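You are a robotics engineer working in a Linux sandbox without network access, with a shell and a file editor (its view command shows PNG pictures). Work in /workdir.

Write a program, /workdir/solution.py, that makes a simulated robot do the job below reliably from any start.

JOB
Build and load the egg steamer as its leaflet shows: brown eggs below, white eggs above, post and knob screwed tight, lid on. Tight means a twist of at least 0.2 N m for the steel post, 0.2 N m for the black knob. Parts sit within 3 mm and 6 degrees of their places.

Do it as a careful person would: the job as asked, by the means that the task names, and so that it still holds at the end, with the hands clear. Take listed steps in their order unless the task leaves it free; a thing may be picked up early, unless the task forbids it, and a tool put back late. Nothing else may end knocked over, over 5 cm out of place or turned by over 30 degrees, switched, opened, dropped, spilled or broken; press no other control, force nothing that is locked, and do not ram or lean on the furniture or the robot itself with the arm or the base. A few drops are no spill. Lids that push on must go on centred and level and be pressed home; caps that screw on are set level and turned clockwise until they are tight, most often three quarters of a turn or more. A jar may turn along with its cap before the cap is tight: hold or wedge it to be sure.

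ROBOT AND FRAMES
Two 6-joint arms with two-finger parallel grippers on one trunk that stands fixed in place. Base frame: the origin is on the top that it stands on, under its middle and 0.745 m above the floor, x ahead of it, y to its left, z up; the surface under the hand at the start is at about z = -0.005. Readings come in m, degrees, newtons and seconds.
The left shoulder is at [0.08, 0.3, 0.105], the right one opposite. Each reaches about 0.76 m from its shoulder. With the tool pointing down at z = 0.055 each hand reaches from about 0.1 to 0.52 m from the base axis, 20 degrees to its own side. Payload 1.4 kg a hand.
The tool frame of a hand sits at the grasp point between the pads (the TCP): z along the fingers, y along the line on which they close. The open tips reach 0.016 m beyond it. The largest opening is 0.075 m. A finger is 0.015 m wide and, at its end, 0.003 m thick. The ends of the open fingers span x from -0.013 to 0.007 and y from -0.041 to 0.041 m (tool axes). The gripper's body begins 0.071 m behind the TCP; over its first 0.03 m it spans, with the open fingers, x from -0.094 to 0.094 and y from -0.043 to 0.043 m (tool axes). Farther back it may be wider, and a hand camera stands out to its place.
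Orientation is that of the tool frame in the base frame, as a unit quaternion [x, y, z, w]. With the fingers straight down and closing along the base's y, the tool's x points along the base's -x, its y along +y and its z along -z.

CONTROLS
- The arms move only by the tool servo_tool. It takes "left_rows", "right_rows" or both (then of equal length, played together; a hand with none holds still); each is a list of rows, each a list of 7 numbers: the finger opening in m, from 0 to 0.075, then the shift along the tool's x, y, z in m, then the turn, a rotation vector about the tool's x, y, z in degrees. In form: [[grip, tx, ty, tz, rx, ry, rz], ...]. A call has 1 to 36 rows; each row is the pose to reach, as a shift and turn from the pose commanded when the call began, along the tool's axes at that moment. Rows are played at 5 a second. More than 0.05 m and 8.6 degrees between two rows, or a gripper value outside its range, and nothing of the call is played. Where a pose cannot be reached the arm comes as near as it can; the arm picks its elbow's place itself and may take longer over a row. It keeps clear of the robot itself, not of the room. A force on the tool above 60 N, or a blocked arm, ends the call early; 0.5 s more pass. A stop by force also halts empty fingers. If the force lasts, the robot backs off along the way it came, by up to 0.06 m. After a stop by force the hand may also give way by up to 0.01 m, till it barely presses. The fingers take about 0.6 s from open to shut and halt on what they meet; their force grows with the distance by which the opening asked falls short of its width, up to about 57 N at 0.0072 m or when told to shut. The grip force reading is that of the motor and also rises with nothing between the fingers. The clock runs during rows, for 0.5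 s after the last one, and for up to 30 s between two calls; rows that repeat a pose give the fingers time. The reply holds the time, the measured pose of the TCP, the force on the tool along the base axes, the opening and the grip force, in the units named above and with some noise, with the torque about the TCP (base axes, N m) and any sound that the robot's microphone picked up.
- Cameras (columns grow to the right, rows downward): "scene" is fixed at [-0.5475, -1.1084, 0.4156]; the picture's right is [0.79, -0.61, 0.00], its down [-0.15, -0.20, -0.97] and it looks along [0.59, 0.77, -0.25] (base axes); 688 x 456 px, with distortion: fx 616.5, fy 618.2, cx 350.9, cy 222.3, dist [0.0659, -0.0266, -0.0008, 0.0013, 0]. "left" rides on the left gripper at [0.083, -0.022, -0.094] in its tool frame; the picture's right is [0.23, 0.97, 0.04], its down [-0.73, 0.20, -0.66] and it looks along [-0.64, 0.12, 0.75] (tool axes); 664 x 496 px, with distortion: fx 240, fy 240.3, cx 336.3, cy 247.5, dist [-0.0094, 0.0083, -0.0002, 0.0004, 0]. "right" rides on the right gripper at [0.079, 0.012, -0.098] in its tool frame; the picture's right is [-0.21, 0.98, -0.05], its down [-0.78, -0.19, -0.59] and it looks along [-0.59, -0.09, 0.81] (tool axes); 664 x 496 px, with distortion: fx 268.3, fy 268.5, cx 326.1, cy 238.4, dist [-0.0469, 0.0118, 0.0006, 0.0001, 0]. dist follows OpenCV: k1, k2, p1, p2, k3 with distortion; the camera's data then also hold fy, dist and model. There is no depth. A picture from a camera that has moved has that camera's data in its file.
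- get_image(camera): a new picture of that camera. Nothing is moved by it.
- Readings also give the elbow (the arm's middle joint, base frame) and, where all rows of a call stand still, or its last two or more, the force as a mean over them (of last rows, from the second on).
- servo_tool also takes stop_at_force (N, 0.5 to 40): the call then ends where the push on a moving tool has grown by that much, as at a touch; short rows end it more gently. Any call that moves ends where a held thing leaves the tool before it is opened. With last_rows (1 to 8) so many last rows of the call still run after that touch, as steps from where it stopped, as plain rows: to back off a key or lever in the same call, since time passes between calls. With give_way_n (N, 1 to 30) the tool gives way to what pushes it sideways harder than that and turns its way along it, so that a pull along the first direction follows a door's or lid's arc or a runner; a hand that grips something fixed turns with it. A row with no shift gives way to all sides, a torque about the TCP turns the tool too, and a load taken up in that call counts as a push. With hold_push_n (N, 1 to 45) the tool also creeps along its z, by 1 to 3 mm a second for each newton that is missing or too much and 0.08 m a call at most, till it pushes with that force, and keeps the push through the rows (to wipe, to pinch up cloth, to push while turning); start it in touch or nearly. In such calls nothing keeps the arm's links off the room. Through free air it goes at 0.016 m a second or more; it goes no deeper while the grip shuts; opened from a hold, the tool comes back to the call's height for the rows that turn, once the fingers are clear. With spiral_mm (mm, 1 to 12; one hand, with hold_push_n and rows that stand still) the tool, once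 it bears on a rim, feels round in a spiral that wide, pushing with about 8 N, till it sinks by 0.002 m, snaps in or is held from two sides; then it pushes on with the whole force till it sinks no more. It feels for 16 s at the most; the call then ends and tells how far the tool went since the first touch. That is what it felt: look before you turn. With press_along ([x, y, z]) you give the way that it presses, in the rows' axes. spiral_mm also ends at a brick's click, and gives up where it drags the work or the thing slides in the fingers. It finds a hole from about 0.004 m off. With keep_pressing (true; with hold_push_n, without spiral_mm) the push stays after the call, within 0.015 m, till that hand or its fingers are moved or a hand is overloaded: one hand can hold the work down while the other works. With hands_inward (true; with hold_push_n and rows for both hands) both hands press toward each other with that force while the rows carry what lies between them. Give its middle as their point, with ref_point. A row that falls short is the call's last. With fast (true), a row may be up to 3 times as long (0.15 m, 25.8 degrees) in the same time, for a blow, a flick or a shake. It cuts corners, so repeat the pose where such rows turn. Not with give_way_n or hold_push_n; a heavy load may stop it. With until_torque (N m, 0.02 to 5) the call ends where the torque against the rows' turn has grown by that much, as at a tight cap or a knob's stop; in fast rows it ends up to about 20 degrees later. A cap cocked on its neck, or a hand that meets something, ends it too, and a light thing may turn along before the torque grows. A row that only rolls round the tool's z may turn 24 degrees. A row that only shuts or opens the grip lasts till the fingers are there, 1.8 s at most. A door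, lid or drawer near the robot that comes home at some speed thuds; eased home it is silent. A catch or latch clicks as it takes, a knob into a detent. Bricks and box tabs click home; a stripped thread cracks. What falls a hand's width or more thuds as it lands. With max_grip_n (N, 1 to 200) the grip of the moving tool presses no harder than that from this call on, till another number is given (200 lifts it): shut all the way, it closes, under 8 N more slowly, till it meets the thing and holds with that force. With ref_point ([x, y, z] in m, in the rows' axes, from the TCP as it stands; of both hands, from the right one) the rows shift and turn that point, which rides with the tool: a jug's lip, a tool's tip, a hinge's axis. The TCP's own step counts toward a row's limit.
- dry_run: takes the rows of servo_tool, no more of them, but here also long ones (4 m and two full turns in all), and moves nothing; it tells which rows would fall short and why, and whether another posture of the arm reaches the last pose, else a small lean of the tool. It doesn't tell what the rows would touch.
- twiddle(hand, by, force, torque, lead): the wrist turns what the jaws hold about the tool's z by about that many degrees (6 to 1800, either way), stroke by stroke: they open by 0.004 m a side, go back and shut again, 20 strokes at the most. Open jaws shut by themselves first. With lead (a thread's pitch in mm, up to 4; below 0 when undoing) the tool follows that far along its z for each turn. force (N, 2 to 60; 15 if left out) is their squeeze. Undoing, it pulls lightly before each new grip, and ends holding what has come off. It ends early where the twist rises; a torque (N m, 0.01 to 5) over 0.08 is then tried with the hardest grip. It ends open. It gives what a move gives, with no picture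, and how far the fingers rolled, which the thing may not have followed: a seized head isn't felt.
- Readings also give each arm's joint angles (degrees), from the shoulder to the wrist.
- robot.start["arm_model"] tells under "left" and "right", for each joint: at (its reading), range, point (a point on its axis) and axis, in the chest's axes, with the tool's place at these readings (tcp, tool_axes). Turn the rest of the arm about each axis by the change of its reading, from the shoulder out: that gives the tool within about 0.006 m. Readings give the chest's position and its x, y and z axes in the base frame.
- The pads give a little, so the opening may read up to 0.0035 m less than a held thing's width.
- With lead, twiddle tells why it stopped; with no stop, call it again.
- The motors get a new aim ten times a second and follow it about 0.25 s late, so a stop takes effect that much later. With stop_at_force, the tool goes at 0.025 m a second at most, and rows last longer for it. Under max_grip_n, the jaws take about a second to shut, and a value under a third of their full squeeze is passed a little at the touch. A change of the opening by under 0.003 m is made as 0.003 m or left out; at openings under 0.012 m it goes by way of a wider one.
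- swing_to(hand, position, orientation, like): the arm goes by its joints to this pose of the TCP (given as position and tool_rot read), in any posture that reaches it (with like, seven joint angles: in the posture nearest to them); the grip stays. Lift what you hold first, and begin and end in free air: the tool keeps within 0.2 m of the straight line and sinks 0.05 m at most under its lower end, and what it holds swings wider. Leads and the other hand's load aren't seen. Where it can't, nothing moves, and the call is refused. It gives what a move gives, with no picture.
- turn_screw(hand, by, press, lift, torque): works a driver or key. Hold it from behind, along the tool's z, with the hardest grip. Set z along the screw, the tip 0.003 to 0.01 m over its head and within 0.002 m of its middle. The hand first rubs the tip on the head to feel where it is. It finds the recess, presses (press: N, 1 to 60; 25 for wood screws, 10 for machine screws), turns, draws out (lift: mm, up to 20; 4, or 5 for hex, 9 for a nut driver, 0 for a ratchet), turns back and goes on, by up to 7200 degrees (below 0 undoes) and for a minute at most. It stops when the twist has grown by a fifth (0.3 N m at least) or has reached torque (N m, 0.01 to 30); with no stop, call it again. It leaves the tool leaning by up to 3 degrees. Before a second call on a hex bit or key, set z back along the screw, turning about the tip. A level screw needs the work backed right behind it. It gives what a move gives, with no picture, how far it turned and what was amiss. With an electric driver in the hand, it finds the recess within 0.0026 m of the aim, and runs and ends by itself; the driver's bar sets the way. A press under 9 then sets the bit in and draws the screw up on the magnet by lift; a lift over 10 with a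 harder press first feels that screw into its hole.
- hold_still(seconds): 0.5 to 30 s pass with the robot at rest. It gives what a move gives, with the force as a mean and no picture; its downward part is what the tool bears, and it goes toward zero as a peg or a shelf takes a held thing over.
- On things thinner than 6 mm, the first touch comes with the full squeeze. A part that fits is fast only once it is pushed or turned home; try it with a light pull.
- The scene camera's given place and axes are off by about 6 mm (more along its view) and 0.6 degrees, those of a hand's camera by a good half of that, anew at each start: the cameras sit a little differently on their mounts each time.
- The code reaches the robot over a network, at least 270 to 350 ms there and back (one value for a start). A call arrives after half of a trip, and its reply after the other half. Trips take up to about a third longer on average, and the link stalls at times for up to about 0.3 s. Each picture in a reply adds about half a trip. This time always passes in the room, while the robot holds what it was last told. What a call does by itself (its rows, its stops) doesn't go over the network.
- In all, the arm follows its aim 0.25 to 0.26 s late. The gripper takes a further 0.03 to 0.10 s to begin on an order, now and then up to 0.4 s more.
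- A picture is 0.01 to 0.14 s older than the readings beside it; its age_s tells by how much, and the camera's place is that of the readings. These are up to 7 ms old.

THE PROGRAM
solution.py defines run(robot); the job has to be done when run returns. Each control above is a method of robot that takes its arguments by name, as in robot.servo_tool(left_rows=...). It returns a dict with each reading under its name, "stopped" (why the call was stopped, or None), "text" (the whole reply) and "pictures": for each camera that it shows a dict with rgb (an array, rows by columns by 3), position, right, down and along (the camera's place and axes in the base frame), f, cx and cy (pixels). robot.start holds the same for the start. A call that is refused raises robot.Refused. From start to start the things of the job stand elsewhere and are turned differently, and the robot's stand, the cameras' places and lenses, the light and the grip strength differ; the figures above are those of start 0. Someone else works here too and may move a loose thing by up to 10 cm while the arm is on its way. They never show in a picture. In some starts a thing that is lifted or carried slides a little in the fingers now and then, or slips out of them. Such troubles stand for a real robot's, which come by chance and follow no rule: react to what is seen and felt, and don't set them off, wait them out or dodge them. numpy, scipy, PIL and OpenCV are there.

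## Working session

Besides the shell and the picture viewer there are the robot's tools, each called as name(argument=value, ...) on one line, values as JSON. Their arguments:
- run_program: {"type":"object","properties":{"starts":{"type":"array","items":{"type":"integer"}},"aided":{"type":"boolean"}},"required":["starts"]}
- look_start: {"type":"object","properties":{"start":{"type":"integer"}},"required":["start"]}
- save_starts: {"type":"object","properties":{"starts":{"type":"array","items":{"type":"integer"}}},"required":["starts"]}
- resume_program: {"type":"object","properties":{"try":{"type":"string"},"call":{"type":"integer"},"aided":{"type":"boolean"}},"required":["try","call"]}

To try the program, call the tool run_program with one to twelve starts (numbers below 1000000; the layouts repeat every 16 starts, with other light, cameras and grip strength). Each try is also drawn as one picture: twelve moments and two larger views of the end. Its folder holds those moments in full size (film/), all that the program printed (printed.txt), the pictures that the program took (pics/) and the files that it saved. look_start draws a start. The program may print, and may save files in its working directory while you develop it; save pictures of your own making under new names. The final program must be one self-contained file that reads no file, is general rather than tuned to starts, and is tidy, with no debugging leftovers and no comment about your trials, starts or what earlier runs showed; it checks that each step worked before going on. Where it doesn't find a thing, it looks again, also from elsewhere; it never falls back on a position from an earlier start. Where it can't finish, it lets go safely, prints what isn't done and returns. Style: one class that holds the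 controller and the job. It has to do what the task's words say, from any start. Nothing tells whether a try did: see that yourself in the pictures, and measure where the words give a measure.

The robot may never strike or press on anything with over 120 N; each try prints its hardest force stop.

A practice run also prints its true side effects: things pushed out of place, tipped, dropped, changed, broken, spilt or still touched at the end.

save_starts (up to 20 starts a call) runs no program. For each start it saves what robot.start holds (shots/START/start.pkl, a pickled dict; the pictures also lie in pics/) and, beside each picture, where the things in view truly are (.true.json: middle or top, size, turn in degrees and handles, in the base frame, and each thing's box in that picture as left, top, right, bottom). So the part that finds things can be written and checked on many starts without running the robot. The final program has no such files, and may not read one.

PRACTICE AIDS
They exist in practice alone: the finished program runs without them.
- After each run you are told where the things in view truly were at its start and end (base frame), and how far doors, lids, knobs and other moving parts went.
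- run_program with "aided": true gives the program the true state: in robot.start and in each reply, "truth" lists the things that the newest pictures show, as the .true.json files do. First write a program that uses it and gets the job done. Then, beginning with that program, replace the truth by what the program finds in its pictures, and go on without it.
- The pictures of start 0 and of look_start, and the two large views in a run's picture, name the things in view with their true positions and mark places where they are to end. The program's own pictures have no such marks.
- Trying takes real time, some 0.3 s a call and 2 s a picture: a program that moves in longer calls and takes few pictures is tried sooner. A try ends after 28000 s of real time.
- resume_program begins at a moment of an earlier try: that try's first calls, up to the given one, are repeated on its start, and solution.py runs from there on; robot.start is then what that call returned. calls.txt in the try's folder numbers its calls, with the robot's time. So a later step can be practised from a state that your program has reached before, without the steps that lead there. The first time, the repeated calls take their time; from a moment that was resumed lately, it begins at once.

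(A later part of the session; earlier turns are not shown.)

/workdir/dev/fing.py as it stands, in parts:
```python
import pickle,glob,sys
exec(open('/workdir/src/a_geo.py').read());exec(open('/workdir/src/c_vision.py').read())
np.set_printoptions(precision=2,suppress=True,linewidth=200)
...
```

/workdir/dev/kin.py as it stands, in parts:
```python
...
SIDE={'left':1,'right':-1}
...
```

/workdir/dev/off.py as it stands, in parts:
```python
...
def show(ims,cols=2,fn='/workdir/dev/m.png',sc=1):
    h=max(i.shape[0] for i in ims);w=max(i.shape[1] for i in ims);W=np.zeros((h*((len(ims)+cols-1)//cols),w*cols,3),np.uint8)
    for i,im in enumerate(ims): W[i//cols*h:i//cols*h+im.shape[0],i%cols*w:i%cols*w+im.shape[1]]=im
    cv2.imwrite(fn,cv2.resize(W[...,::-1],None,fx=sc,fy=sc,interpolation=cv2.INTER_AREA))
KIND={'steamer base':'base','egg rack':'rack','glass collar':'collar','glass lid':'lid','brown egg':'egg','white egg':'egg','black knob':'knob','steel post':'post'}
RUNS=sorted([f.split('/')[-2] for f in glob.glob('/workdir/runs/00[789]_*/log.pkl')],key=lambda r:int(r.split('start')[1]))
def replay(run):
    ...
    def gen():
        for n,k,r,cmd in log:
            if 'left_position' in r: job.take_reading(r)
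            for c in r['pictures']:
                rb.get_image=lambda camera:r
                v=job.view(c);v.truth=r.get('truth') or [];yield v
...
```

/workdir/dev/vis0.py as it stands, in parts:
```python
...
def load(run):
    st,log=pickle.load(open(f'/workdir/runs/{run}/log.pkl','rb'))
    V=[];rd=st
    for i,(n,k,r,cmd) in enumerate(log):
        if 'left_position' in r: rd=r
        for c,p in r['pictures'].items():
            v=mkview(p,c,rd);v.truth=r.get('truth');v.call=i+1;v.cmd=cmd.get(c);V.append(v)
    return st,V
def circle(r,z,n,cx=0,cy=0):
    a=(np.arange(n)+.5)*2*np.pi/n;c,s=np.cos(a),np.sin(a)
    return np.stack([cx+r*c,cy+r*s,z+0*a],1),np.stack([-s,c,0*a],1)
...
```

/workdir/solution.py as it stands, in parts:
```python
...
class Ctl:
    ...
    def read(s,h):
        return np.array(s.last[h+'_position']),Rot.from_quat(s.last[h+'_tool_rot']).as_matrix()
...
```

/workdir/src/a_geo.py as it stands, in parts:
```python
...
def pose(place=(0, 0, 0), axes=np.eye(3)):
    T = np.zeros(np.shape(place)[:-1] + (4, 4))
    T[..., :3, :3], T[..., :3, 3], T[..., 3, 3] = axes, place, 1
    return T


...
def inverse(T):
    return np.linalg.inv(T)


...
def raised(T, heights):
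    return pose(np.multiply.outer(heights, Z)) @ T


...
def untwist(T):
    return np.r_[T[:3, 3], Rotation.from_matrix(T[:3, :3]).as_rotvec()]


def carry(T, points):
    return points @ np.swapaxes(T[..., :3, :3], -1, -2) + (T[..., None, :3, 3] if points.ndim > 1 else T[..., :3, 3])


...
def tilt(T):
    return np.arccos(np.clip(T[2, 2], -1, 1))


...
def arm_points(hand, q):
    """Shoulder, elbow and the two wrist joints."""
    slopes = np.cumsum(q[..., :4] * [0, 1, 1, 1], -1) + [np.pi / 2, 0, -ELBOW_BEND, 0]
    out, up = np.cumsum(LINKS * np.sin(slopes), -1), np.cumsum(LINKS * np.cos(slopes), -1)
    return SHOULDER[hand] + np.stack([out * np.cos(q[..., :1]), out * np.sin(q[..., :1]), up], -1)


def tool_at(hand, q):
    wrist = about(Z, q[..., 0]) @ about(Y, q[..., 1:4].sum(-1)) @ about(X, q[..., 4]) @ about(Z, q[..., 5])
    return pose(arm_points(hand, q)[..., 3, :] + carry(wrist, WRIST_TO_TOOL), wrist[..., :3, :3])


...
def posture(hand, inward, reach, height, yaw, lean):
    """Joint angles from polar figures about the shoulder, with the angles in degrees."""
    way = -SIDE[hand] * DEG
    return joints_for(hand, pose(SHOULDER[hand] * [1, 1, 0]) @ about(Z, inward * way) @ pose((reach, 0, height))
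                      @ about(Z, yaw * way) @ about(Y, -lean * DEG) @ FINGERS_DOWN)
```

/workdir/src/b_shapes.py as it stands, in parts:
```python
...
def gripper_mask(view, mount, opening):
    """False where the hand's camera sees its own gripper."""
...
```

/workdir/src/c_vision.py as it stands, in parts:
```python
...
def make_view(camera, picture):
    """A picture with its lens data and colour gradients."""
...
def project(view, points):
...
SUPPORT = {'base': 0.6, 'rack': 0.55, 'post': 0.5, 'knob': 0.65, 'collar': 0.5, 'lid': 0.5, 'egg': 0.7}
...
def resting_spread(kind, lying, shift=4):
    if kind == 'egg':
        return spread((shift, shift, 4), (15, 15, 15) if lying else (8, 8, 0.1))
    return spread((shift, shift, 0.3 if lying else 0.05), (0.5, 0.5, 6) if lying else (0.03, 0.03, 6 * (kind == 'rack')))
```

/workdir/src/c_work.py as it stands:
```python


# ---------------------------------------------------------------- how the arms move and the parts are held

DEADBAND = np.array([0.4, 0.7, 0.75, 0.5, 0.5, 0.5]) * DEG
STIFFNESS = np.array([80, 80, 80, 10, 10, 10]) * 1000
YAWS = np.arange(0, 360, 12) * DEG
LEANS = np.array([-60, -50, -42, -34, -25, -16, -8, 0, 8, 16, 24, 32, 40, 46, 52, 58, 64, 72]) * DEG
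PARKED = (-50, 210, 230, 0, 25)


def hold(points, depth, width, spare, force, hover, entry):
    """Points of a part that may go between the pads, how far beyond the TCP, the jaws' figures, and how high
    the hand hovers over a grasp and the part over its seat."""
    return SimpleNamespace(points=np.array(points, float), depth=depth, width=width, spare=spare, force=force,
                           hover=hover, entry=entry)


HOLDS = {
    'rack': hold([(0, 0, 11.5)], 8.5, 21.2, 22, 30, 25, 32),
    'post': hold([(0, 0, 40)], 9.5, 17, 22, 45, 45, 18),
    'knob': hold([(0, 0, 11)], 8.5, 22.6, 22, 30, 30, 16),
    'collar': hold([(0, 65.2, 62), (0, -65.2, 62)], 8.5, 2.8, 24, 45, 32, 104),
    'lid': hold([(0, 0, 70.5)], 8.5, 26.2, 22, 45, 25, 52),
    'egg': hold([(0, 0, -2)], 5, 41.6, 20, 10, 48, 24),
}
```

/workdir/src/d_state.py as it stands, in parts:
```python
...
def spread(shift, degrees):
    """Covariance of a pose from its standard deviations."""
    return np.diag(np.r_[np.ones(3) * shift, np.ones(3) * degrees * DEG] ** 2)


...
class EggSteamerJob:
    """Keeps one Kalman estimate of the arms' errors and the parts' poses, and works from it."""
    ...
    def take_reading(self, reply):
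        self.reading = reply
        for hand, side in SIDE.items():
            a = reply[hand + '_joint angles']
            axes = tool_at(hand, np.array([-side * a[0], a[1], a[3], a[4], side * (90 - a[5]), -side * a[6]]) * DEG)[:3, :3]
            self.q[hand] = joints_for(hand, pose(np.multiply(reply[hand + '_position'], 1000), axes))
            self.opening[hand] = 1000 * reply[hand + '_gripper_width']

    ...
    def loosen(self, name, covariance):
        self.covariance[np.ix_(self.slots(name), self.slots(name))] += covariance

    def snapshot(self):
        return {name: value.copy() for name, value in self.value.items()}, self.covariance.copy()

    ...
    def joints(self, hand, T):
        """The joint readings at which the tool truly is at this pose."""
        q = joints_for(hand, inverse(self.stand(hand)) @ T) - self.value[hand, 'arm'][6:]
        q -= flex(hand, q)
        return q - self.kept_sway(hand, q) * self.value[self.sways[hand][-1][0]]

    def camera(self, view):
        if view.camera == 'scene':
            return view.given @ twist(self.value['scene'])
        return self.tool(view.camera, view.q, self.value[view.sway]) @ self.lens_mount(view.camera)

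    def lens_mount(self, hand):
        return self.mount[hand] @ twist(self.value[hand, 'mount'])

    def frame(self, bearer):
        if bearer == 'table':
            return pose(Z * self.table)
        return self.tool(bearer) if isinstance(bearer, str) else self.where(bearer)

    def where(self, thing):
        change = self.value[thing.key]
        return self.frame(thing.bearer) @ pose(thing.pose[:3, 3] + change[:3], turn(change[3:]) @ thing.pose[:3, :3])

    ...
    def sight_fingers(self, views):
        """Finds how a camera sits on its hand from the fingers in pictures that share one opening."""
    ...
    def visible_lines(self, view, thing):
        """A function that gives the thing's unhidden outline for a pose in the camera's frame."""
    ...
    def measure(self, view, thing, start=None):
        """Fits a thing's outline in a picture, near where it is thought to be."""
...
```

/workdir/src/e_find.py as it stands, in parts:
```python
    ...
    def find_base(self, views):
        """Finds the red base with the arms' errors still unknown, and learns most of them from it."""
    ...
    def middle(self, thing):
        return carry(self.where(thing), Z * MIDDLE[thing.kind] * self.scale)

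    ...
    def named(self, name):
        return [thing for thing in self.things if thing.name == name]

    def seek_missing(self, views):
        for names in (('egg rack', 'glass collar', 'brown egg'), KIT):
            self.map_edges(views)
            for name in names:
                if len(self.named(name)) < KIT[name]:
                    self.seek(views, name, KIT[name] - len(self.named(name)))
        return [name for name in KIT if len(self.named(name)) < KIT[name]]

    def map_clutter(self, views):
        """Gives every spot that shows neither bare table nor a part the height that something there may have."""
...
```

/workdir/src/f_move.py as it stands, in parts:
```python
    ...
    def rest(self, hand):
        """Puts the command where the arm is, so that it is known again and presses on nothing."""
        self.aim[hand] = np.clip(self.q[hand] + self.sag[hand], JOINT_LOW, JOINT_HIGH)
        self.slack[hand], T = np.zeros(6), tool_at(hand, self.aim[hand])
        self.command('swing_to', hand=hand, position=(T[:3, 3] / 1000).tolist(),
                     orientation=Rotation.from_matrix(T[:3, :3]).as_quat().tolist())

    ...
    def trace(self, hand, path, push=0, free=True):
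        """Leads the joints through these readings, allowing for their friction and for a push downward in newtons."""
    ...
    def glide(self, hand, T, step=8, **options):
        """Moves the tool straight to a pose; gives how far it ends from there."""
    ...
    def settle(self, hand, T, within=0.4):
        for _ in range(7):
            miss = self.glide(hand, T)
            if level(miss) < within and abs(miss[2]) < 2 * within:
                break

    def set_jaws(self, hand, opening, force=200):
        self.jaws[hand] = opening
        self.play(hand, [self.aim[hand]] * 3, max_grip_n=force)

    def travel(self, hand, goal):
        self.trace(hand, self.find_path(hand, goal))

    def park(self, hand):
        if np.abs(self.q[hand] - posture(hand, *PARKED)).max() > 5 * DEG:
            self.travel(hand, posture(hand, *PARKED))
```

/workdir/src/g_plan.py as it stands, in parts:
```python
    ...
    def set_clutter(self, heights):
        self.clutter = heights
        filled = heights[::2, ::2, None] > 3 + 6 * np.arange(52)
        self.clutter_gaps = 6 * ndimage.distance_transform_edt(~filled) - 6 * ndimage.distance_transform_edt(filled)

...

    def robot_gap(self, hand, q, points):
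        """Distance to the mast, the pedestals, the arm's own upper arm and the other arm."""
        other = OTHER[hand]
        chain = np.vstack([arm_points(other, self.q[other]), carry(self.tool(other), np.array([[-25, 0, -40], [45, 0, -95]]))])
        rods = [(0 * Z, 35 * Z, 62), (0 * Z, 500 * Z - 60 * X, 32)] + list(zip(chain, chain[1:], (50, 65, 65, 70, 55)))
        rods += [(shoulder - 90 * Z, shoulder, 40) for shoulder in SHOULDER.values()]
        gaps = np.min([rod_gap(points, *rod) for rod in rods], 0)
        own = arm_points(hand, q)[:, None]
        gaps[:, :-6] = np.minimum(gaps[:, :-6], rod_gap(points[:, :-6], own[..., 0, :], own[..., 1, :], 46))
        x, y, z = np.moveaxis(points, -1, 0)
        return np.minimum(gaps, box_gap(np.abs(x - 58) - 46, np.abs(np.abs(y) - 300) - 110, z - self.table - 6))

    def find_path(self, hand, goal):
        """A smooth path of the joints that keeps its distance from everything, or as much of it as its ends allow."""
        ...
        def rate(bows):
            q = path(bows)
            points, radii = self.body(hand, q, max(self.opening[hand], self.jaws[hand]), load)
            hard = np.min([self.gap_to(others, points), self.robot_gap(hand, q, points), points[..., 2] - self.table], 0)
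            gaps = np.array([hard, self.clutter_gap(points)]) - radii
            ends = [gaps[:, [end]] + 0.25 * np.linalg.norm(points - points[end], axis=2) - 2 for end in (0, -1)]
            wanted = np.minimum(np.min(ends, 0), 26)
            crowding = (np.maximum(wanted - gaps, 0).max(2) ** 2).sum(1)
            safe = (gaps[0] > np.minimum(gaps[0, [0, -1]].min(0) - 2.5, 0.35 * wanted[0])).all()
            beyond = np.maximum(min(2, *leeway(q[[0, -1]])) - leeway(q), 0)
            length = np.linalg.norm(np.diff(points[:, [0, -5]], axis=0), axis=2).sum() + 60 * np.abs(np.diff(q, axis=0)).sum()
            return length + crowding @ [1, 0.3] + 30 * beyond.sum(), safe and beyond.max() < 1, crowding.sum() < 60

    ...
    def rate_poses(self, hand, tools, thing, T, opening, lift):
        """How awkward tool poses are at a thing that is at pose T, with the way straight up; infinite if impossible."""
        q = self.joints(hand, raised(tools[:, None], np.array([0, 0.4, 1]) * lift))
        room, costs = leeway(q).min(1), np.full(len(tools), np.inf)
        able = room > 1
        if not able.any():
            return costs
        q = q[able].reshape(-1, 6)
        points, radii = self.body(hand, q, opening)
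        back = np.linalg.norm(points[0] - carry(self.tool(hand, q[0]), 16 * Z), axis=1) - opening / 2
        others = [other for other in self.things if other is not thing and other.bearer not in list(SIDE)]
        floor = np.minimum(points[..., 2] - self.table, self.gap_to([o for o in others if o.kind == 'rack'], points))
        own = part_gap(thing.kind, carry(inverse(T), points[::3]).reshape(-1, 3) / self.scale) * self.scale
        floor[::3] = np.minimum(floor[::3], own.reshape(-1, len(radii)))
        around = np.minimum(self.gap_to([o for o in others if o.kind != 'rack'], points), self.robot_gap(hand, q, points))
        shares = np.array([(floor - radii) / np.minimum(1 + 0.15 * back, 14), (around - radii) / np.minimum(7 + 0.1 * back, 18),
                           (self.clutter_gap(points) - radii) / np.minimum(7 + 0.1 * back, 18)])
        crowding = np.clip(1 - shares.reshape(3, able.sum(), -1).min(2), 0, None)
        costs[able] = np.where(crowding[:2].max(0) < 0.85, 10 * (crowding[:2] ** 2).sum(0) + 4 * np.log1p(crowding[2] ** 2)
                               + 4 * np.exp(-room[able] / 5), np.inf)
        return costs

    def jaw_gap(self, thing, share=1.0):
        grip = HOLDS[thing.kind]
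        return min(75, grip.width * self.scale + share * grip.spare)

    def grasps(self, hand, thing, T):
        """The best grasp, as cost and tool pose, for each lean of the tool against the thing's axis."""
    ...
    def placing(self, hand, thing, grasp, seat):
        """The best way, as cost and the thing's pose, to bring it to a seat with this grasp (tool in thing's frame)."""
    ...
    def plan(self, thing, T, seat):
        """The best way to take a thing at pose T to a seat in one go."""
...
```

View /workdir/dev/m.png

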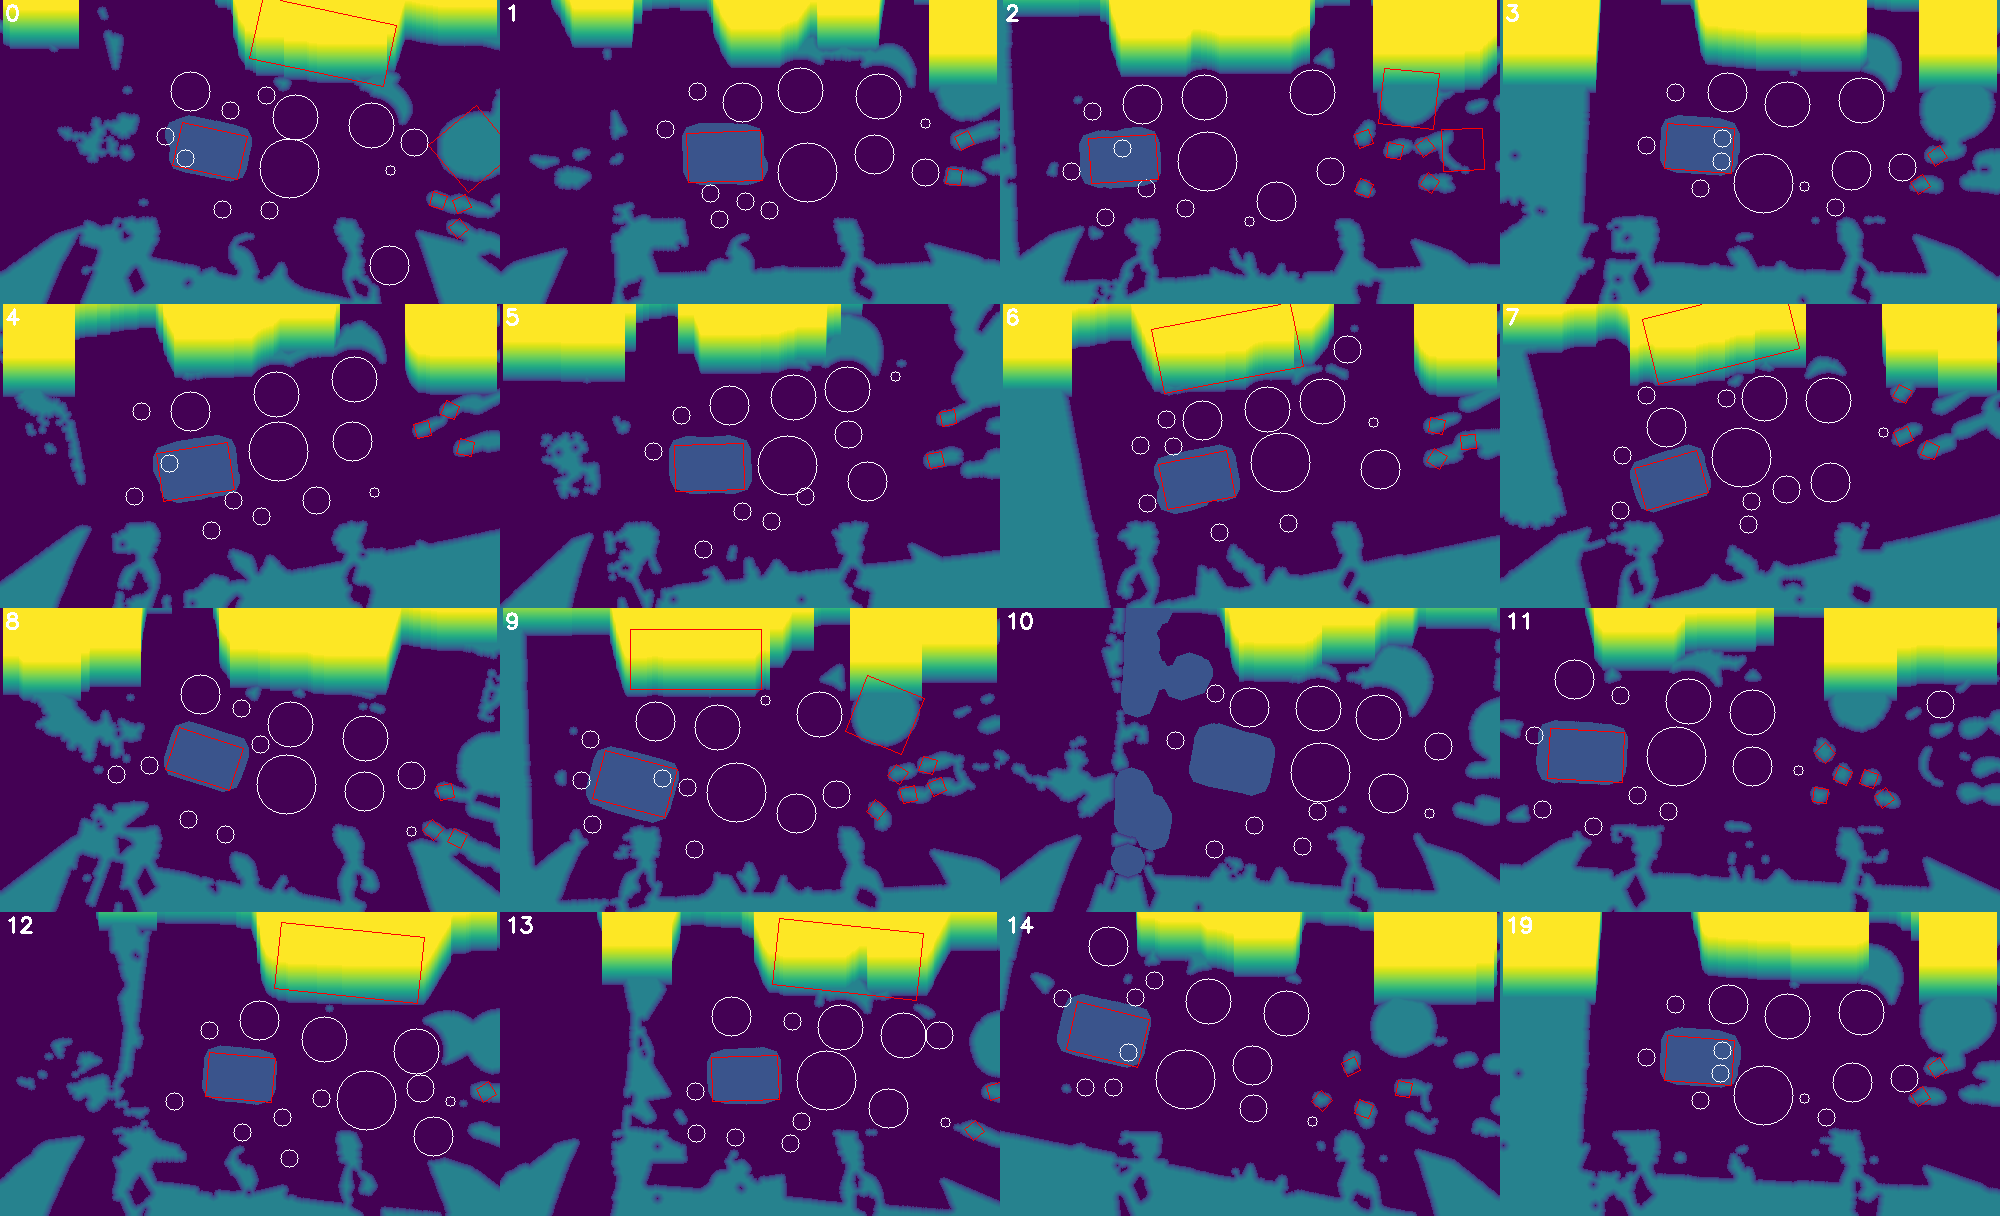

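```bash
cd /workdir/dev; cat >> off.py <<'E'
def cached(s):
    job=EggSteamerJob.__new__(EggSteamerJob);job.__dict__=pickle.load(open(f'/workdir/dev/cache/{s}.pkl','rb'));job.set_clutter(job.clutter)
    for h in SIDE: job.q[h]=posture(h,*PARKED);job.aim[h]=job.q[h]
    return job
E
cat > p1.py <<'E'
from off import *
for s in sys.argv[1:]:
    job=cached(s);k=job.scale;base=job.named('steamer base')[0];t0=time.time()
    seq=[('egg rack',(0,0,32),90),('steel post',(0,0,47),75)]+[('brown egg',(36.4*np.cos(a),36.4*np.sin(a),49.5),90) for a in np.arange(3)*120*DEG]+[('glass collar',(0,0,31),90),('egg rack',(0,0,99),90),('black knob',(0,0,114),20)]+[('white egg',(36.4*np.cos(a),36.4*np.sin(a),116.5),90) for a in np.arange(3)*120*DEG]+[('glass lid',(0,0,99),90)]
    out=[]
    for name,p,lean in seq:
        kind=KIND[name];seat=SimpleNamespace(bearer=base,pose=pose(np.multiply(p,k)),lift=HOLDS[kind].entry*k,lean=lean*DEG)
        P=[(job.plan(t,job.where(t),seat),t) for t in job.named(name) if t.bearer=='table']
        pl,t=min(P,key=lambda x:x[0].cost)
        if np.isfinite(pl.cost): out.append('%s%s%3d/%4.1f'%(kind[0],pl.hand[0].upper(),round(np.arctan2(-pl.grasp[2,0],-pl.grasp[2,2])/DEG),pl.cost))
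        else: out.append('%s--%s   '%(kind[0],''.join('%2d'%len(job.grasps(h,t,job.where(t))) for h in SIDE)))
        job.put(t,base,job.where(base)@seat.pose,spread(.1,.1))
    print('%2s'%s,' '.join(out),'%.0fs'%(time.time()-t0))
E
export OMP_NUM_THREADS=1 OPENBLAS_NUM_THREADS=1; python3 p1.py 0 1 2 3 4 5 6 7 8 9 10 11 12 13 14 31 19
```

```text
 0 rR  8/ 0.0 pR-60/ 0.7 eR  8/ 0.1 eL-16/ 0.3 eR 32/ 0.7 cR 24/ 0.3 rL 24/ 0.2 kR 16/ 0.1 eR 16/ 0.1 eR 16/ 0.2 eL 24/ 0.3 lR 32/ 0.4 3s
 1 rR  8/ 0.0 pR-60/ 0.4 eR  8/ 0.0 eR  8/ 0.1 eR  0/ 0.2 cR 32/ 0.5 rR 24/ 0.2 kR 16/ 0.2 eR 16/ 0.2 eL 24/ 0.2 eR 46/ 0.9 lR 40/ 0.5 3s
 2 rL  8/ 0.0 pR 72/ 0.2 eL  8/ 0.1 eR 24/ 0.2 eL-16/ 3.0 cR 32/ 0.5 rL 16/ 0.1 kL-16/ 0.4 eL 24/ 0.4 eL 16/ 0.2 eL 16/ 0.2 lL 32/ 0.4 3s
 3 rR  8/ 0.0 pR 72/ 7.5 eL  8/ 0.1 eL 24/ 0.2 eL  8/ 0.2 cR 24/ 0.2 rL 16/ 0.1 kR-16/ 0.3 eL 16/ 0.1 eL 16/ 0.2 eL 46/ 1.0 lR 32/ 0.3 3s
 4 rR  8/ 0.1 pR 72/ 0.2 eR -8/ 0.1 eR  8/ 0.2 eL -8/ 0.3 cR 32/ 0.5 rL 24/ 0.2 kR 16/ 0.2 eL 32/ 0.3 eR 24/ 0.2 eL 24/ 0.2 lR 32/ 0.4 3s
 5 rR  8/ 0.0 p-- 0 0    eR  8/ 0.1 eL-16/ 0.2 eR-16/ 0.1 cR 24/ 0.3 rR 24/ 0.2 kR 16/ 0.1 eR 16/ 0.2 eR 16/ 0.1 eL 24/ 0.2 lR 32/ 0.4 3s
 6 rR  8/ 0.0 p-- 0 0    eR -8/ 0.1 eL -8/ 0.2 eL 24/ 0.2 cR 24/ 0.2 rL 24/ 0.2 kR 16/ 0.1 eR 16/ 0.1 eL 32/ 0.7 eL-16/ 1.0 lR 32/ 0.3 3s
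 7 rL  8/ 0.1 pR 72/ 0.2 eL  8/ 0.1 eL  8/ 0.1 eR-16/ 0.2 cL 24/ 0.3 rR-25/ 0.6 kR 16/ 0.2 eL 24/ 0.2 eR 32/ 0.3 eL  8/ 0.6 lR 32/ 0.3 3s
 8 rR  8/ 0.0 pR 72/ 0.8 eR  8/ 0.1 eL 24/ 0.2 eL 58/ 8.9 cR 24/ 0.3 rL 24/ 0.2 kR 16/ 0.1 eR 24/ 0.2 eL 16/ 0.2 eR 72/ 4.3 lR 32/ 0.4 2s
 9 rL  8/ 0.0 pR 72/ 0.3 eL  8/ 0.0 eL 32/ 0.3 eL  8/ 0.1 cR 24/ 0.4 rL 16/ 0.2 kR-16/ 1.1 eL 16/ 0.1 eL 16/ 0.2 eL 16/ 0.2 lR 32/ 0.4 3s
10 rR  8/ 0.0 p-- 0 0    eR  8/ 0.1 eL 40/ 0.5 eL 32/ 0.3 cR 32/ 0.5 rR 24/ 0.2 kR 16/ 0.2 eR 16/ 0.7 eR 24/ 0.2 eR-25/ 1.0 lR 40/ 0.5 3s
11 rL  8/ 0.0 pR 40/ 0.5 eL  8/ 0.0 eL -8/ 0.3 eL 32/ 0.3 cL 24/ 0.4 rL 24/ 0.2 kL 16/ 0.1 eL 16/ 0.2 eL 16/ 0.1 eL 16/ 0.2 lL 32/ 0.4 2s
12 rR  8/ 0.1 p-- 0 1    eR  8/ 0.1 eR-25/ 3.4 eR-34/ 4.8 cR 32/ 1.1 rR 24/ 0.4 kR 16/ 0.4 eR 24/ 1.2 eR 24/ 1.4 eR 16/ 0.2 lR 46/ 1.0 3s
13 rR  8/ 0.0 p-- 0 0    eR  8/ 0.1 eR 40/ 0.9 eR  8/ 0.6 cR 24/ 0.4 rR 24/ 0.2 kR 16/ 0.2 eR 16/ 0.2 eR 24/ 0.4 eR  8/ 0.4 lR 32/ 0.5 3s
14 rL  8/ 0.0 p-- 0 0    eL  8/ 0.0 eL -8/ 0.1 eL 32/ 0.4 cL 32/ 0.5 rL 40/ 0.5 kL 16/ 0.3 eL 16/ 0.1 eL 24/ 0.3 e-- 0 0    lL 40/ 0.5 2s
31 rL 16/ 0.1 pR-60/ 2.4 eL -8/ 0.1 eL  8/ 0.2 eR 40/ 4.8 cR 32/ 0.5 rL 24/ 0.2 kR 16/ 0.4 eL 24/ 0.2 eR 16/ 0.2 e-- 6 0    lL 32/ 0.4 3s
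19 rR  8/ 0.0 pR 72/ 8.0 eL  8/ 0.1 eL 24/ 0.2 eL  8/ 0.3 cR 24/ 0.2 rL 16/ 0.1 kR-16/ 0.3 eL 16/ 0.1 eL 46/ 0.5 eR 64/ 0.7 lR 32/ 0.3 3s
```

```bash
cd /workdir/dev; cat > c1.py <<'E'
from off import *
st,log=pickle.load(open('/workdir/runs/009_start5/log.pkl','rb'))
n,k,r,c=log[2];print({a:b for a,b in r.items() if a not in('text','truth','pictures')})
n,k,r,c=log[3];print({a:b for a,b in r['pictures']['left'].items() if a!='rgb'})
job,V=replay('009_start5')
for v in V:
    if v.camera!='scene':
        d=untwist(inverse(tool_at(v.camera,v.q)@job.mount[v.camera])@v.given);print(v.camera,d[:3],d[3:]/DEG)
E
python3 c1.py
```

```text
{'stopped': None, 'time_s': 6.8, 'left_position': [0.1761, 0.133, 0.1609], 'left_tool_rot': [0.951, 0.309, -0.003, 0.002], 'left_contact_force': [1.0, -1.4, 1.1], 'left_ft_torque': [-0.02, 0.0, 0.02], 'left_gripper_width': 0.075, 'left_grip_force': 0.0, 'left_joint angles': [67.1, -13.4, 0.0, 108.1, 85.0, 89.7, -76.9], 'left_elbow': [0.044, 0.338, 0.3621], 'right_position': [0.2625, -0.3912, 0.1708], 'right_tool_rot': [0.813, 0.576, -0.069, 0.05], 'right_contact_force': [1.5, -0.2, 0.6], 'right_ft_torque': [0.01, -0.03, 0.04], 'right_gripper_width': 0.075, 'right_grip_force': 0.1, 'right_joint angles': [-28.2, -9.9, 0.0, 102.0, 86.3, 99.6, 81.0], 'right_elbow': [0.0371, -0.2878, 0.3652], "left joints allow a turn about the tool's z of": [30.0, -210.0], "right joints allow a turn about the tool's z of": [30.0, -220.0], 'chest position': [0.0, 0.0002, 0.105], 'chest axes': [[1.0, 0.0, 0.0], [0.0, 1.0, 0.0], [0.0, 0.0, 1.0]]}
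{'position': array([0.23, 0.19, 0.26]), 'right': array([ 0.77, -0.63, -0.07]), 'down': array([-0.45, -0.61,  0.65]), 'along': array([-0.46, -0.47, -0.75]), 'f': 275.9, 'cx': 333.8, 'cy': 252.9, 'fy': 276.5, 'dist': array([-0.01, -0.01,  0.  , -0.  ,  0.  ]), 'model': 'radial', 'age_s': 0.036}
left [-0.24  0.76 -0.19] [ 0.02 -0.3   0.2 ]
right [-0.39 -0.12  0.14] [-0.04 -0.    0.02]
left [-0.28  0.4  -0.44] [ 0.05 -0.04 -0.08]
right [-0.22 -0.18 -0.  ] [-0.04 -0.01 -0.01]
left [-0.5   0.87 -0.17] [-0.11 -0.02 -0.06]
right [-0.12 -0.37  0.28] [-0.07  0.07  0.09]
left [-0.04  0.42 -0.16] [ 0.05  0.06 -0.07]
right [-0.04 -0.66  0.08] [ 0.1  -0.04 -0.09]
left [-0.4   0.22  0.24] [ 0.02 -0.08  0.01]
right [-0.45 -0.18 -0.25] [-0.4   0.03  0.13]
left [-0.48  0.32  0.07] [ 0.01 -0.02 -0.02]
right [-0.25 -0.01  0.2 ] [-0.19 -0.   -0.  ]
left [-0.35  0.43  0.15] [ 0.01 -0.02 -0.06]
right [-0.09  0.16 -0.04] [-0.06 -0.01  0.03]
```

```bash
cd /workdir/dev; cat > c1.py <<'E'
from off import *
st,log=pickle.load(open('/workdir/runs/005_start15/log.pkl','rb'))
print({a:(b.tolist() if hasattr(b,'tolist') else b) for a,b in st['pictures']['left'].items() if a!='rgb'})
job=EggSteamerJob(SimpleNamespace(start=st))
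for n,k,r,c in log[:30]:
    if 'left_position' in r:
        job.take_reading(r)
        Rq=Rotation.from_quat(r['left_tool_rot']).as_matrix()
        print(n,r['left_position'],r['left_joint angles'],r['left_tool_rot'],job.q['left']/DEG, len(k.get('right_rows',[])))
    elif 'right' in r['pictures']:
        v=make_view('right',r['pictures']['right']);d=untwist(inverse(tool_at('right',job.q['right'])@job.mount['right'])@v.given);print('   pic',d[:3],d[3:]/DEG)
E
python3 c1.py
```

```text
{'position': [0.3117, 0.286, 0.228], 'right': [-0.207, 0.9782, -0.0145], 'down': [0.6841, 0.1553, 0.7127], 'along': [0.6995, 0.1377, -0.7013], 'f': 290.0, 'cx': 320.0, 'cy': 247.0, 'fy': 289.6, 'dist': [-0.0142, -0.0027, -0.0008, 0.0006, 0.0], 'model': 'radial', 'age_s': 0.028}
swing_to [0.3964, 0.2953, 0.1312] [0.5, 25.0, 0.0, 72.6, 82.8, 89.6, 0.5] [0.0, 1.0, -0.003, -0.004] [-0.53 24.94 72.73 82.73  0.4  -0.53] 0
servo_tool [0.3964, 0.2952, 0.1311] [0.5, 25.0, 0.0, 72.6, 82.8, 89.6, 0.5] [0.0, 1.0, -0.003, -0.004] [-0.55 24.94 72.75 82.71  0.4  -0.55] 8
   pic [-0.18  0.25 -0.31] [ 0.01  0.04 -0.04]
servo_tool [0.3964, 0.2952, 0.1311] [0.5, 25.0, 0.0, 72.6, 82.8, 89.6, 0.5] [0.0, 1.0, -0.003, -0.004] [-0.55 24.94 72.75 82.71  0.4  -0.55] 10
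   pic [-0.08 -0.07 -0.  ] [ 0.04  0.02 -0.03]
servo_tool [0.3964, 0.2952, 0.1311] [0.5, 25.0, 0.0, 72.6, 82.8, 89.6, 0.5] [0.0, 1.0, -0.003, -0.004] [-0.55 24.94 72.75 82.71  0.4  -0.55] 7
   pic [-0.54 -0.31  0.15] [-0.06  0.02 -0.08]
servo_tool [0.3964, 0.2952, 0.1311] [0.5, 25.0, 0.0, 72.6, 82.8, 89.6, 0.5] [0.0, 1.0, -0.003, -0.004] [-0.55 24.94 72.75 82.71  0.4  -0.55] 11
   pic [-0.28 -0.1   0.  ] [ 0.01  0.07 -0.03]
servo_tool [0.3964, 0.2952, 0.1311] [0.5, 25.0, 0.0, 72.6, 82.8, 89.6, 0.5] [0.0, 1.0, -0.003, -0.004] [-0.55 24.94 72.75 82.71  0.4  -0.55] 6
   pic [-0.18 -0.08 -0.01] [-0.04  0.01  0.03]
servo_tool [0.3964, 0.2952, 0.1311] [0.5, 25.0, 0.0, 72.6, 82.8, 89.6, 0.5] [0.0, 1.0, -0.003, -0.004] [-0.55 24.94 72.75 82.71  0.4  -0.55] 10
   pic [-0.59  0.02  0.02] [-0.05  0.05 -0.04]
servo_tool [0.3964, 0.2952, 0.1311] [0.5, 25.0, 0.0, 72.6, 82.8, 89.6, 0.5] [0.0, 1.0, -0.003, -0.004] [-0.55 24.94 72.75 82.71  0.4  -0.55] 10
   pic [-0.19 -0.11 -0.14] [-0.03  0.04 -0.06]
servo_tool [0.3964, 0.2952, 0.1311] [0.6, 25.0, 0.0, 72.6, 82.8, 89.6, 0.5] [0.0, 1.0, -0.003, -0.004] [-0.56 24.94 72.75 82.71  0.4  -0.46] 7
   pic [-0.14 -0.05 -0.3 ] [-0.07 -0.04  0.04]
servo_tool [0.3964, 0.2952, 0.1311] [0.5, 25.0, 0.0, 72.6, 82.8, 89.6, 0.5] [0.0, 1.0, -0.003, -0.004] [-0.55 24.94 72.75 82.71  0.4  -0.55] 4
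   pic [-0.11  0.39 -0.1 ] [ 0.06 -0.01 -0.02]
servo_tool [0.3964, 0.2953, 0.1311] [0.5, 25.0, 0.0, 72.6, 82.8, 89.6, 0.5] [0.0, 1.0, -0.003, -0.004] [-0.53 24.94 72.75 82.71  0.4  -0.53] 2
   pic [-0.13  0.18 -0.05] [ 0.1  -0.02  0.01]
servo_tool [0.3964, 0.2952, 0.1311] [0.5, 25.0, 0.0, 72.6, 82.8, 89.6, 0.5] [0.0, 1.0, -0.003, -0.004] [-0.55 24.94 72.75 82.71  0.4  -0.55] 4
servo_tool [0.3964, 0.2952, 0.1311] [0.6, 25.0, 0.0, 72.6, 82.8, 89.6, 0.5] [0.0, 1.0, -0.003, -0.004] [-0.56 24.94 72.75 82.71  0.4  -0.46] 5
   pic [-0.56  0.25 -0.02] [ 0.04  0.05 -0.04]
servo_tool [0.3964, 0.2952, 0.1311] [0.5, 25.0, 0.0, 72.6, 82.8, 89.6, 0.5] [0.0, 1.0, -0.003, -0.004] [-0.55 24.94 72.75 82.71  0.4  -0.55] 3
   pic [-0.47 -0.43  0.13] [-0.12  0.02  0.03]
servo_tool [0.3964, 0.2953, 0.1311] [0.5, 25.0, 0.0, 72.6, 82.8, 89.6, 0.5] [0.0, 1.0, -0.003, -0.004] [-0.53 24.94 72.75 82.71  0.4  -0.53] 6
   pic [-0.49 -0.17 -0.19] [-0.1   0.09  0.05]
servo_tool [0.3964, 0.2952, 0.1311] [0.5, 25.0, 0.0, 72.6, 82.8, 89.6, 0.5] [0.0, 1.0, -0.003, -0.004] [-0.55 24.94 72.75 82.71  0.4  -0.55] 7
   pic [ 0.   -0.22 -0.03] [-0.08 -0.03  0.1 ]
```

```bash
cd /workdir; python3 - <<'E'
p='/workdir/src/c_work.py';s=open(p).read()
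s=s.replace("LEANS = np.array([-60, -50, -42, -34, -25, -16, -8, 0, 8, 16, 24, 32, 40, 46, 52, 58, 64, 72]) * DEG","LEANS = np.array([-125, -110, -90, -70, -60, -50, -42, -34, -25, -16, -8, 0, 8, 16, 24, 32, 40, 46, 52, 58, 64, 75, 90, 110]) * DEG")
s=s.replace("PARKED = (-50, 210, 230, 0, 25)\n","""PARKED = (-50, 210, 230, 0, 25)
SURVEY = [(0, 300, 220, 0, 22, 0), (40, 260, 220, 0, 22, 0), (50, 220, 160, 20, 2, 75), (55, 200, 160, 90, 0, 75),
          (-25, 230, 160, 85, 0, 75), (0, 220, 135, 0, -6, 0), (40, 230, 160, -85, 0, 75), (-25, 220, 170, -85, 10, 75),
          (-25, 250, 200, -25, 20, 0)]
""")
s=s.replace("'post': hold([(0, 0, 40)], 9.5,","'post': hold([(0, 0, 38)], 10,")
open(p,'w').write(s)
p='/workdir/src/g_plan.py';s=open(p).read()
s=s.replace('''    def robot_gap(self, hand, q, points):
        """Distance to the mast, the pedestals, the arm's own upper arm and the other arm."""
        other = OTHER[hand]
        chain = np.vstack([arm_points(other, self.q[other]), carry(self.tool(other), np.array([[-25, 0, -40], [45, 0, -95]]))])
''','''    def robot_gap(self, hand, q, points, other_q):
        """Distance to the mast, the pedestals, the arm's own upper arm and the other arm."""
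        other_tool = tool_at(OTHER[hand], other_q)
        chain = np.vstack([arm_points(OTHER[hand], other_q), carry(other_tool, np.array([[-25, 0, -40], [45, 0, -95]]))])
''')
s=s.replace("self.robot_gap(hand, q, points), points[..., 2] - self.table], 0)","points[..., 2] - self.table,\n                           self.robot_gap(hand, q, points, self.q[OTHER[hand]])], 0)")
s=s.replace("points), self.robot_gap(hand, q, points))","points),\n                            self.robot_gap(hand, q, points, posture(OTHER[hand], *PARKED)))")
s=s.replace("back = np.linalg.norm(points[0] - carry(self.tool(hand, q[0]), 16 * Z), axis=1) - opening / 2","back = np.abs(carry(inverse(self.tool(hand, q[0])), points[0])[:, 2] - 12)")
s=s.replace("np.minimum(1 + 0.15 * back, 14)","np.clip(0.2 * back - 1, 0.5, 14)")
open(p,'w').write(s)
p='/workdir/src/c_vision.py';s=open(p).read()
s=s.replace("(15, 15, 15) if lying else (8, 8, 0.1)","(20, 20, 20) if lying else (2, 2, 0.1)")
open(p,'w').write(s)
p='/workdir/src/f_move.py';s=open(p).read()
s=s.replace("self.trace(hand, self.find_path(hand, goal))","self.trace(hand, [*self.find_path(hand, goal), goal])")
open(p,'w').write(s)
E
cat > src/h_handle.py <<'E'

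    # ------------------------------------------------------------ looking round

    def survey(self):
        views = []
        for hand in SIDE:
            self.rest(hand)
        for hand in SIDE:
            for *figures, self.jaws[hand] in SURVEY:
                self.travel(hand, posture(hand, *figures))
                views.append(self.view(hand))
            self.park(hand)
            own = views[-len(SURVEY):]
            self.sight_fingers([view for view in own if view.opening > 70])
            self.sight_fingers([view for view in own if view.opening < 5])
            for view in own:
                view.free = gripper_mask(view, self.lens_mount(hand), view.opening)
        self.base = self.find_base(views)
        self.seek_missing(views)
        self.map_clutter(views)

    def sight(self, view, thing):
        """Updates a thing, which may have slid, from a picture. Tells if it is there, or None if that doesn't show."""
        before, best, top = self.snapshot(), None, SUPPORT[thing.kind]
        for slide, handicap in ((0.3, 0), (2.5, 0.04), (8, 0.1)):
            if thing.bearer == 'table':
                self.loosen(thing.key, resting_spread(thing.kind, tilt(thing.pose) > 0.3) * (slide / 4) ** 2)
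            else:
                self.loosen(thing.key, spread(slide, slide) / (1 if thing.bearer in list(SIDE) else 9))
            fit = self.measure(view, thing)
            if fit is None or fit.share < 0.25:
                break
            note(' sight', thing.name, slide, fit.support, fit.share, fit.strain)
            best = best or False
            if fit.support - handicap > top and fit.strain < 25:
                best, top = (fit, self.snapshot()), fit.support - handicap
            if top > 0.88:
                break
        self.value, self.covariance = best[1] if best else before
        if best:
            best[0].accept()
        return best and True

    def look(self, hand, *things):
        view = self.view(hand)
        return [self.sight(view, thing) for thing in things]

    # ------------------------------------------------------------ handling

    def seat(self, thing, bearer, place, lean=75):
        return SimpleNamespace(bearer=bearer, pose=pose(np.multiply(place, self.scale)), lean=lean * DEG,
                               lift=HOLDS[thing.kind].entry * self.scale)

    def pick(self, thing, plan):
        hand, grip, hover = plan.hand, HOLDS[thing.kind], self.hover(thing, self.where(thing))
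        self.park(OTHER[hand])
        self.jaws[hand] = self.jaw_gap(thing)
        self.travel(hand, self.joints(hand, raised(plan.tool, hover)))
        self.look(hand, thing)
        self.settle(hand, raised(self.where(thing) @ plan.grasp, 6), 1.5)
        self.look(hand, thing)
        self.settle(hand, self.where(thing) @ plan.grasp)
        self.set_jaws(hand, 0, grip.force)
        note('gripped', self.opening[hand], grip.width * self.scale, self.reading[hand + '_grip_force'])
        tool, T = self.tool(hand), self.where(thing)
        off_centre = min(carry(inverse(tool) @ T, carry(plan.grasp, grip.depth * Z)[None])[:, 1], key=abs)
        self.put(thing, hand, pose(-off_centre * tool[:3, 1]) @ T, spread((0.7, 0.3, 0.7), 1.5), 8 * Z)
        self.glide(hand, raised(tool, hover))
        self.look(hand, thing)

    def tool_for(self, hand, thing, seat, height):
        return raised(self.frame(seat.bearer) @ seat.pose, height) @ inverse(self.where(thing)) @ self.tool(hand)

    def bring_over(self, hand, thing, seat):
        cost, T = self.placing(hand, thing, inverse(self.where(thing)) @ self.tool(hand), seat)
        seat.pose = inverse(self.frame(seat.bearer)) @ T
        self.travel(hand, self.joints(hand, self.tool_for(hand, thing, seat, seat.lift)))

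    def release(self, hand, thing, seat):
        self.set_jaws(hand, self.jaw_gap(thing, 0.45))
        self.put(thing, seat.bearer, self.where(thing), spread(1, 1.5))
        self.glide(hand, raised(self.tool(hand), min(seat.lift, self.hover(thing, self.where(thing)))))
E
cat > dev/devtail.py <<'E'

# ---- dev only
import pickle,os,time,sys,traceback
np.set_printoptions(precision=2,suppress=True,linewidth=220)
LOG=open('notes.txt','w');CALLS=[0];TRUTH={};JOB=[None]
def note(*a):
    print(CALLS[0],*['%.2f'%x if isinstance(x,(float,np.floating)) else x for x in a],file=LOG,flush=True)
class Spy:
    def __init__(s,r): s.r=r;s.start=r.start;s.Refused=r.Refused
    def __getattr__(s,n):
        def f(**k):
            CALLS[0]+=1
            r=getattr(s.r,n)(**k);s.last=r
            if r.get('truth'): TRUTH['t']=r['truth']
            extra={a:b for a,b in r.items() if a not in('text','truth','pictures','time_s') and not a.startswith(('left_','right_','chest','left joints','right joints')) and b}
            if extra: note('EXTRA',n,extra)
            return r
        return f
def true_of(job,t):
    c=[o for o in TRUTH.get('t',[]) if o['name']==t.name]
    if not c: return None
    o=min(c,key=lambda o:np.linalg.norm(np.multiply(o['centre'],1000)-job.middle(t)))
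    return [round(x*1000,1) for x in o['centre']],o['tilt'],o['yaw'],[round(x*1000,1) for x in o['foot_top_z']]
def tell(job,*ts):
    for t in ts: note('  est',t.name,job.middle(t),'z0 %.1f tilt %.1f'%(job.where(t)[2,3],tilt(job.where(t))/DEG),'true',true_of(job,t))
def save(job,tag):
    d={k:v for k,v in job.__dict__.items() if k not in('robot','clutter_gaps','reading')};d['calls']=CALLS[0]
    pickle.dump(d,open(f'job_{tag}.pkl','wb'));note('SAVED',tag)
def load(robot,path):
    job=EggSteamerJob.__new__(EggSteamerJob);job.__dict__=pickle.load(open(path,'rb'));job.robot=robot;job.set_clutter(job.clutter);job.take_reading(robot.start);CALLS[0]=job.calls
    return job
def overlay(job,v,k=2,gamma=.8):
    im=cv2.resize((255*(np.asarray(v.picture['rgb'])/255)**gamma).astype(np.uint8),None,fx=k,fy=k,interpolation=cv2.INTER_CUBIC)
    for t in job.things:
        M=inverse(job.camera(v))@job.where(t);L=job.visible_lines(v,t)(M,job.scale)
        for p in project(v,carry(M,L[:,:3]*job.scale)): cv2.circle(im,tuple((((p+.5)*k-.5)*16).astype(int)),18,(0,255,0),-1,cv2.LINE_AA,4)
    return im if v.camera=='scene' else np.ascontiguousarray(im[::-1,::-1])
_view,_look=EggSteamerJob.view,EggSteamerJob.look
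LAST=[None]
def view(s,c):
    LAST[0]=v=_view(s,c);JOB[0]=s
    if c in SIDE:
        d=untwist(inverse(tool_at(c,v.q)@s.mount[c])@v.given)
        if np.abs(d[3:]).max()>.25*DEG: note('CREEP',d[:3],d[3:]/DEG)
    if s.things:
        d={k:x for k,x in s.__dict__.items() if k not in('robot','clutter_gaps','reading','clutter')}
        os.makedirs('st',exist_ok=True);pickle.dump((d,c,getattr(v,'sway',0),TRUTH.get('t')),open('st/%03d.pkl'%CALLS[0],'wb'))
    return v
def look(s,h,*ts,**k):
    r=_look(s,h,*ts,**k);note('look',h,r);tell(s,*ts)
    os.makedirs('ov',exist_ok=True);cv2.imwrite('ov/%03d.jpg'%CALLS[0],overlay(s,LAST[0])[...,::-1])
    return r
EggSteamerJob.view,EggSteamerJob.look=view,look
def run(robot):
    try: experiment(Spy(robot))
    except Exception:
        note(traceback.format_exc());print(traceback.format_exc()[-600:])
E
cat > build.sh <<'E'
#!/bin/bash
# build.sh [experiment file]: dev build; without argument the final file
cd /workdir
if [ -n "$1" ]; then cat src/[a-x]_*.py dev/devtail.py "$1" > solution.py; else cat src/[a-z]_*.py | grep -v '^ *note(' > solution.py; fi
python3 -m py_compile solution.py && wc -l solution.py
E
chmod +x build.sh; cat > dev/x1.py <<'E'
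def experiment(robot):
    job=EggSteamerJob(robot);job.survey();save(job,'survey');base=job.base
    rack=job.named('egg rack')[0];seat=job.seat(rack,base,(0,0,32))
    plan,rack=min([(job.plan(t,job.where(t),seat),t) for t in job.named('egg rack')],key=lambda x:x[0].cost)
    h=plan.hand;job.pick(rack,plan);job.bring_over(h,rack,seat)
    job.look(h,rack,base);job.settle(h,job.tool_for(h,rack,seat,28*job.scale),1)
    job.look(h,rack,base);job.settle(h,job.tool_for(h,rack,seat,26*job.scale),.3)
    job.look(h,rack,base);save(job,'over')
    for z in(22,16,8,0,-3):
        job.glide(h,job.tool_for(h,rack,seat,z*job.scale),step=3,free=False);tell(job,rack,base)
    job.look(h,rack,base)
    job.release(h,rack,seat);job.look(h,base,rack);save(job,'rack')
E
./build.sh dev/x1.py
```

```text
1418 solution.py
```

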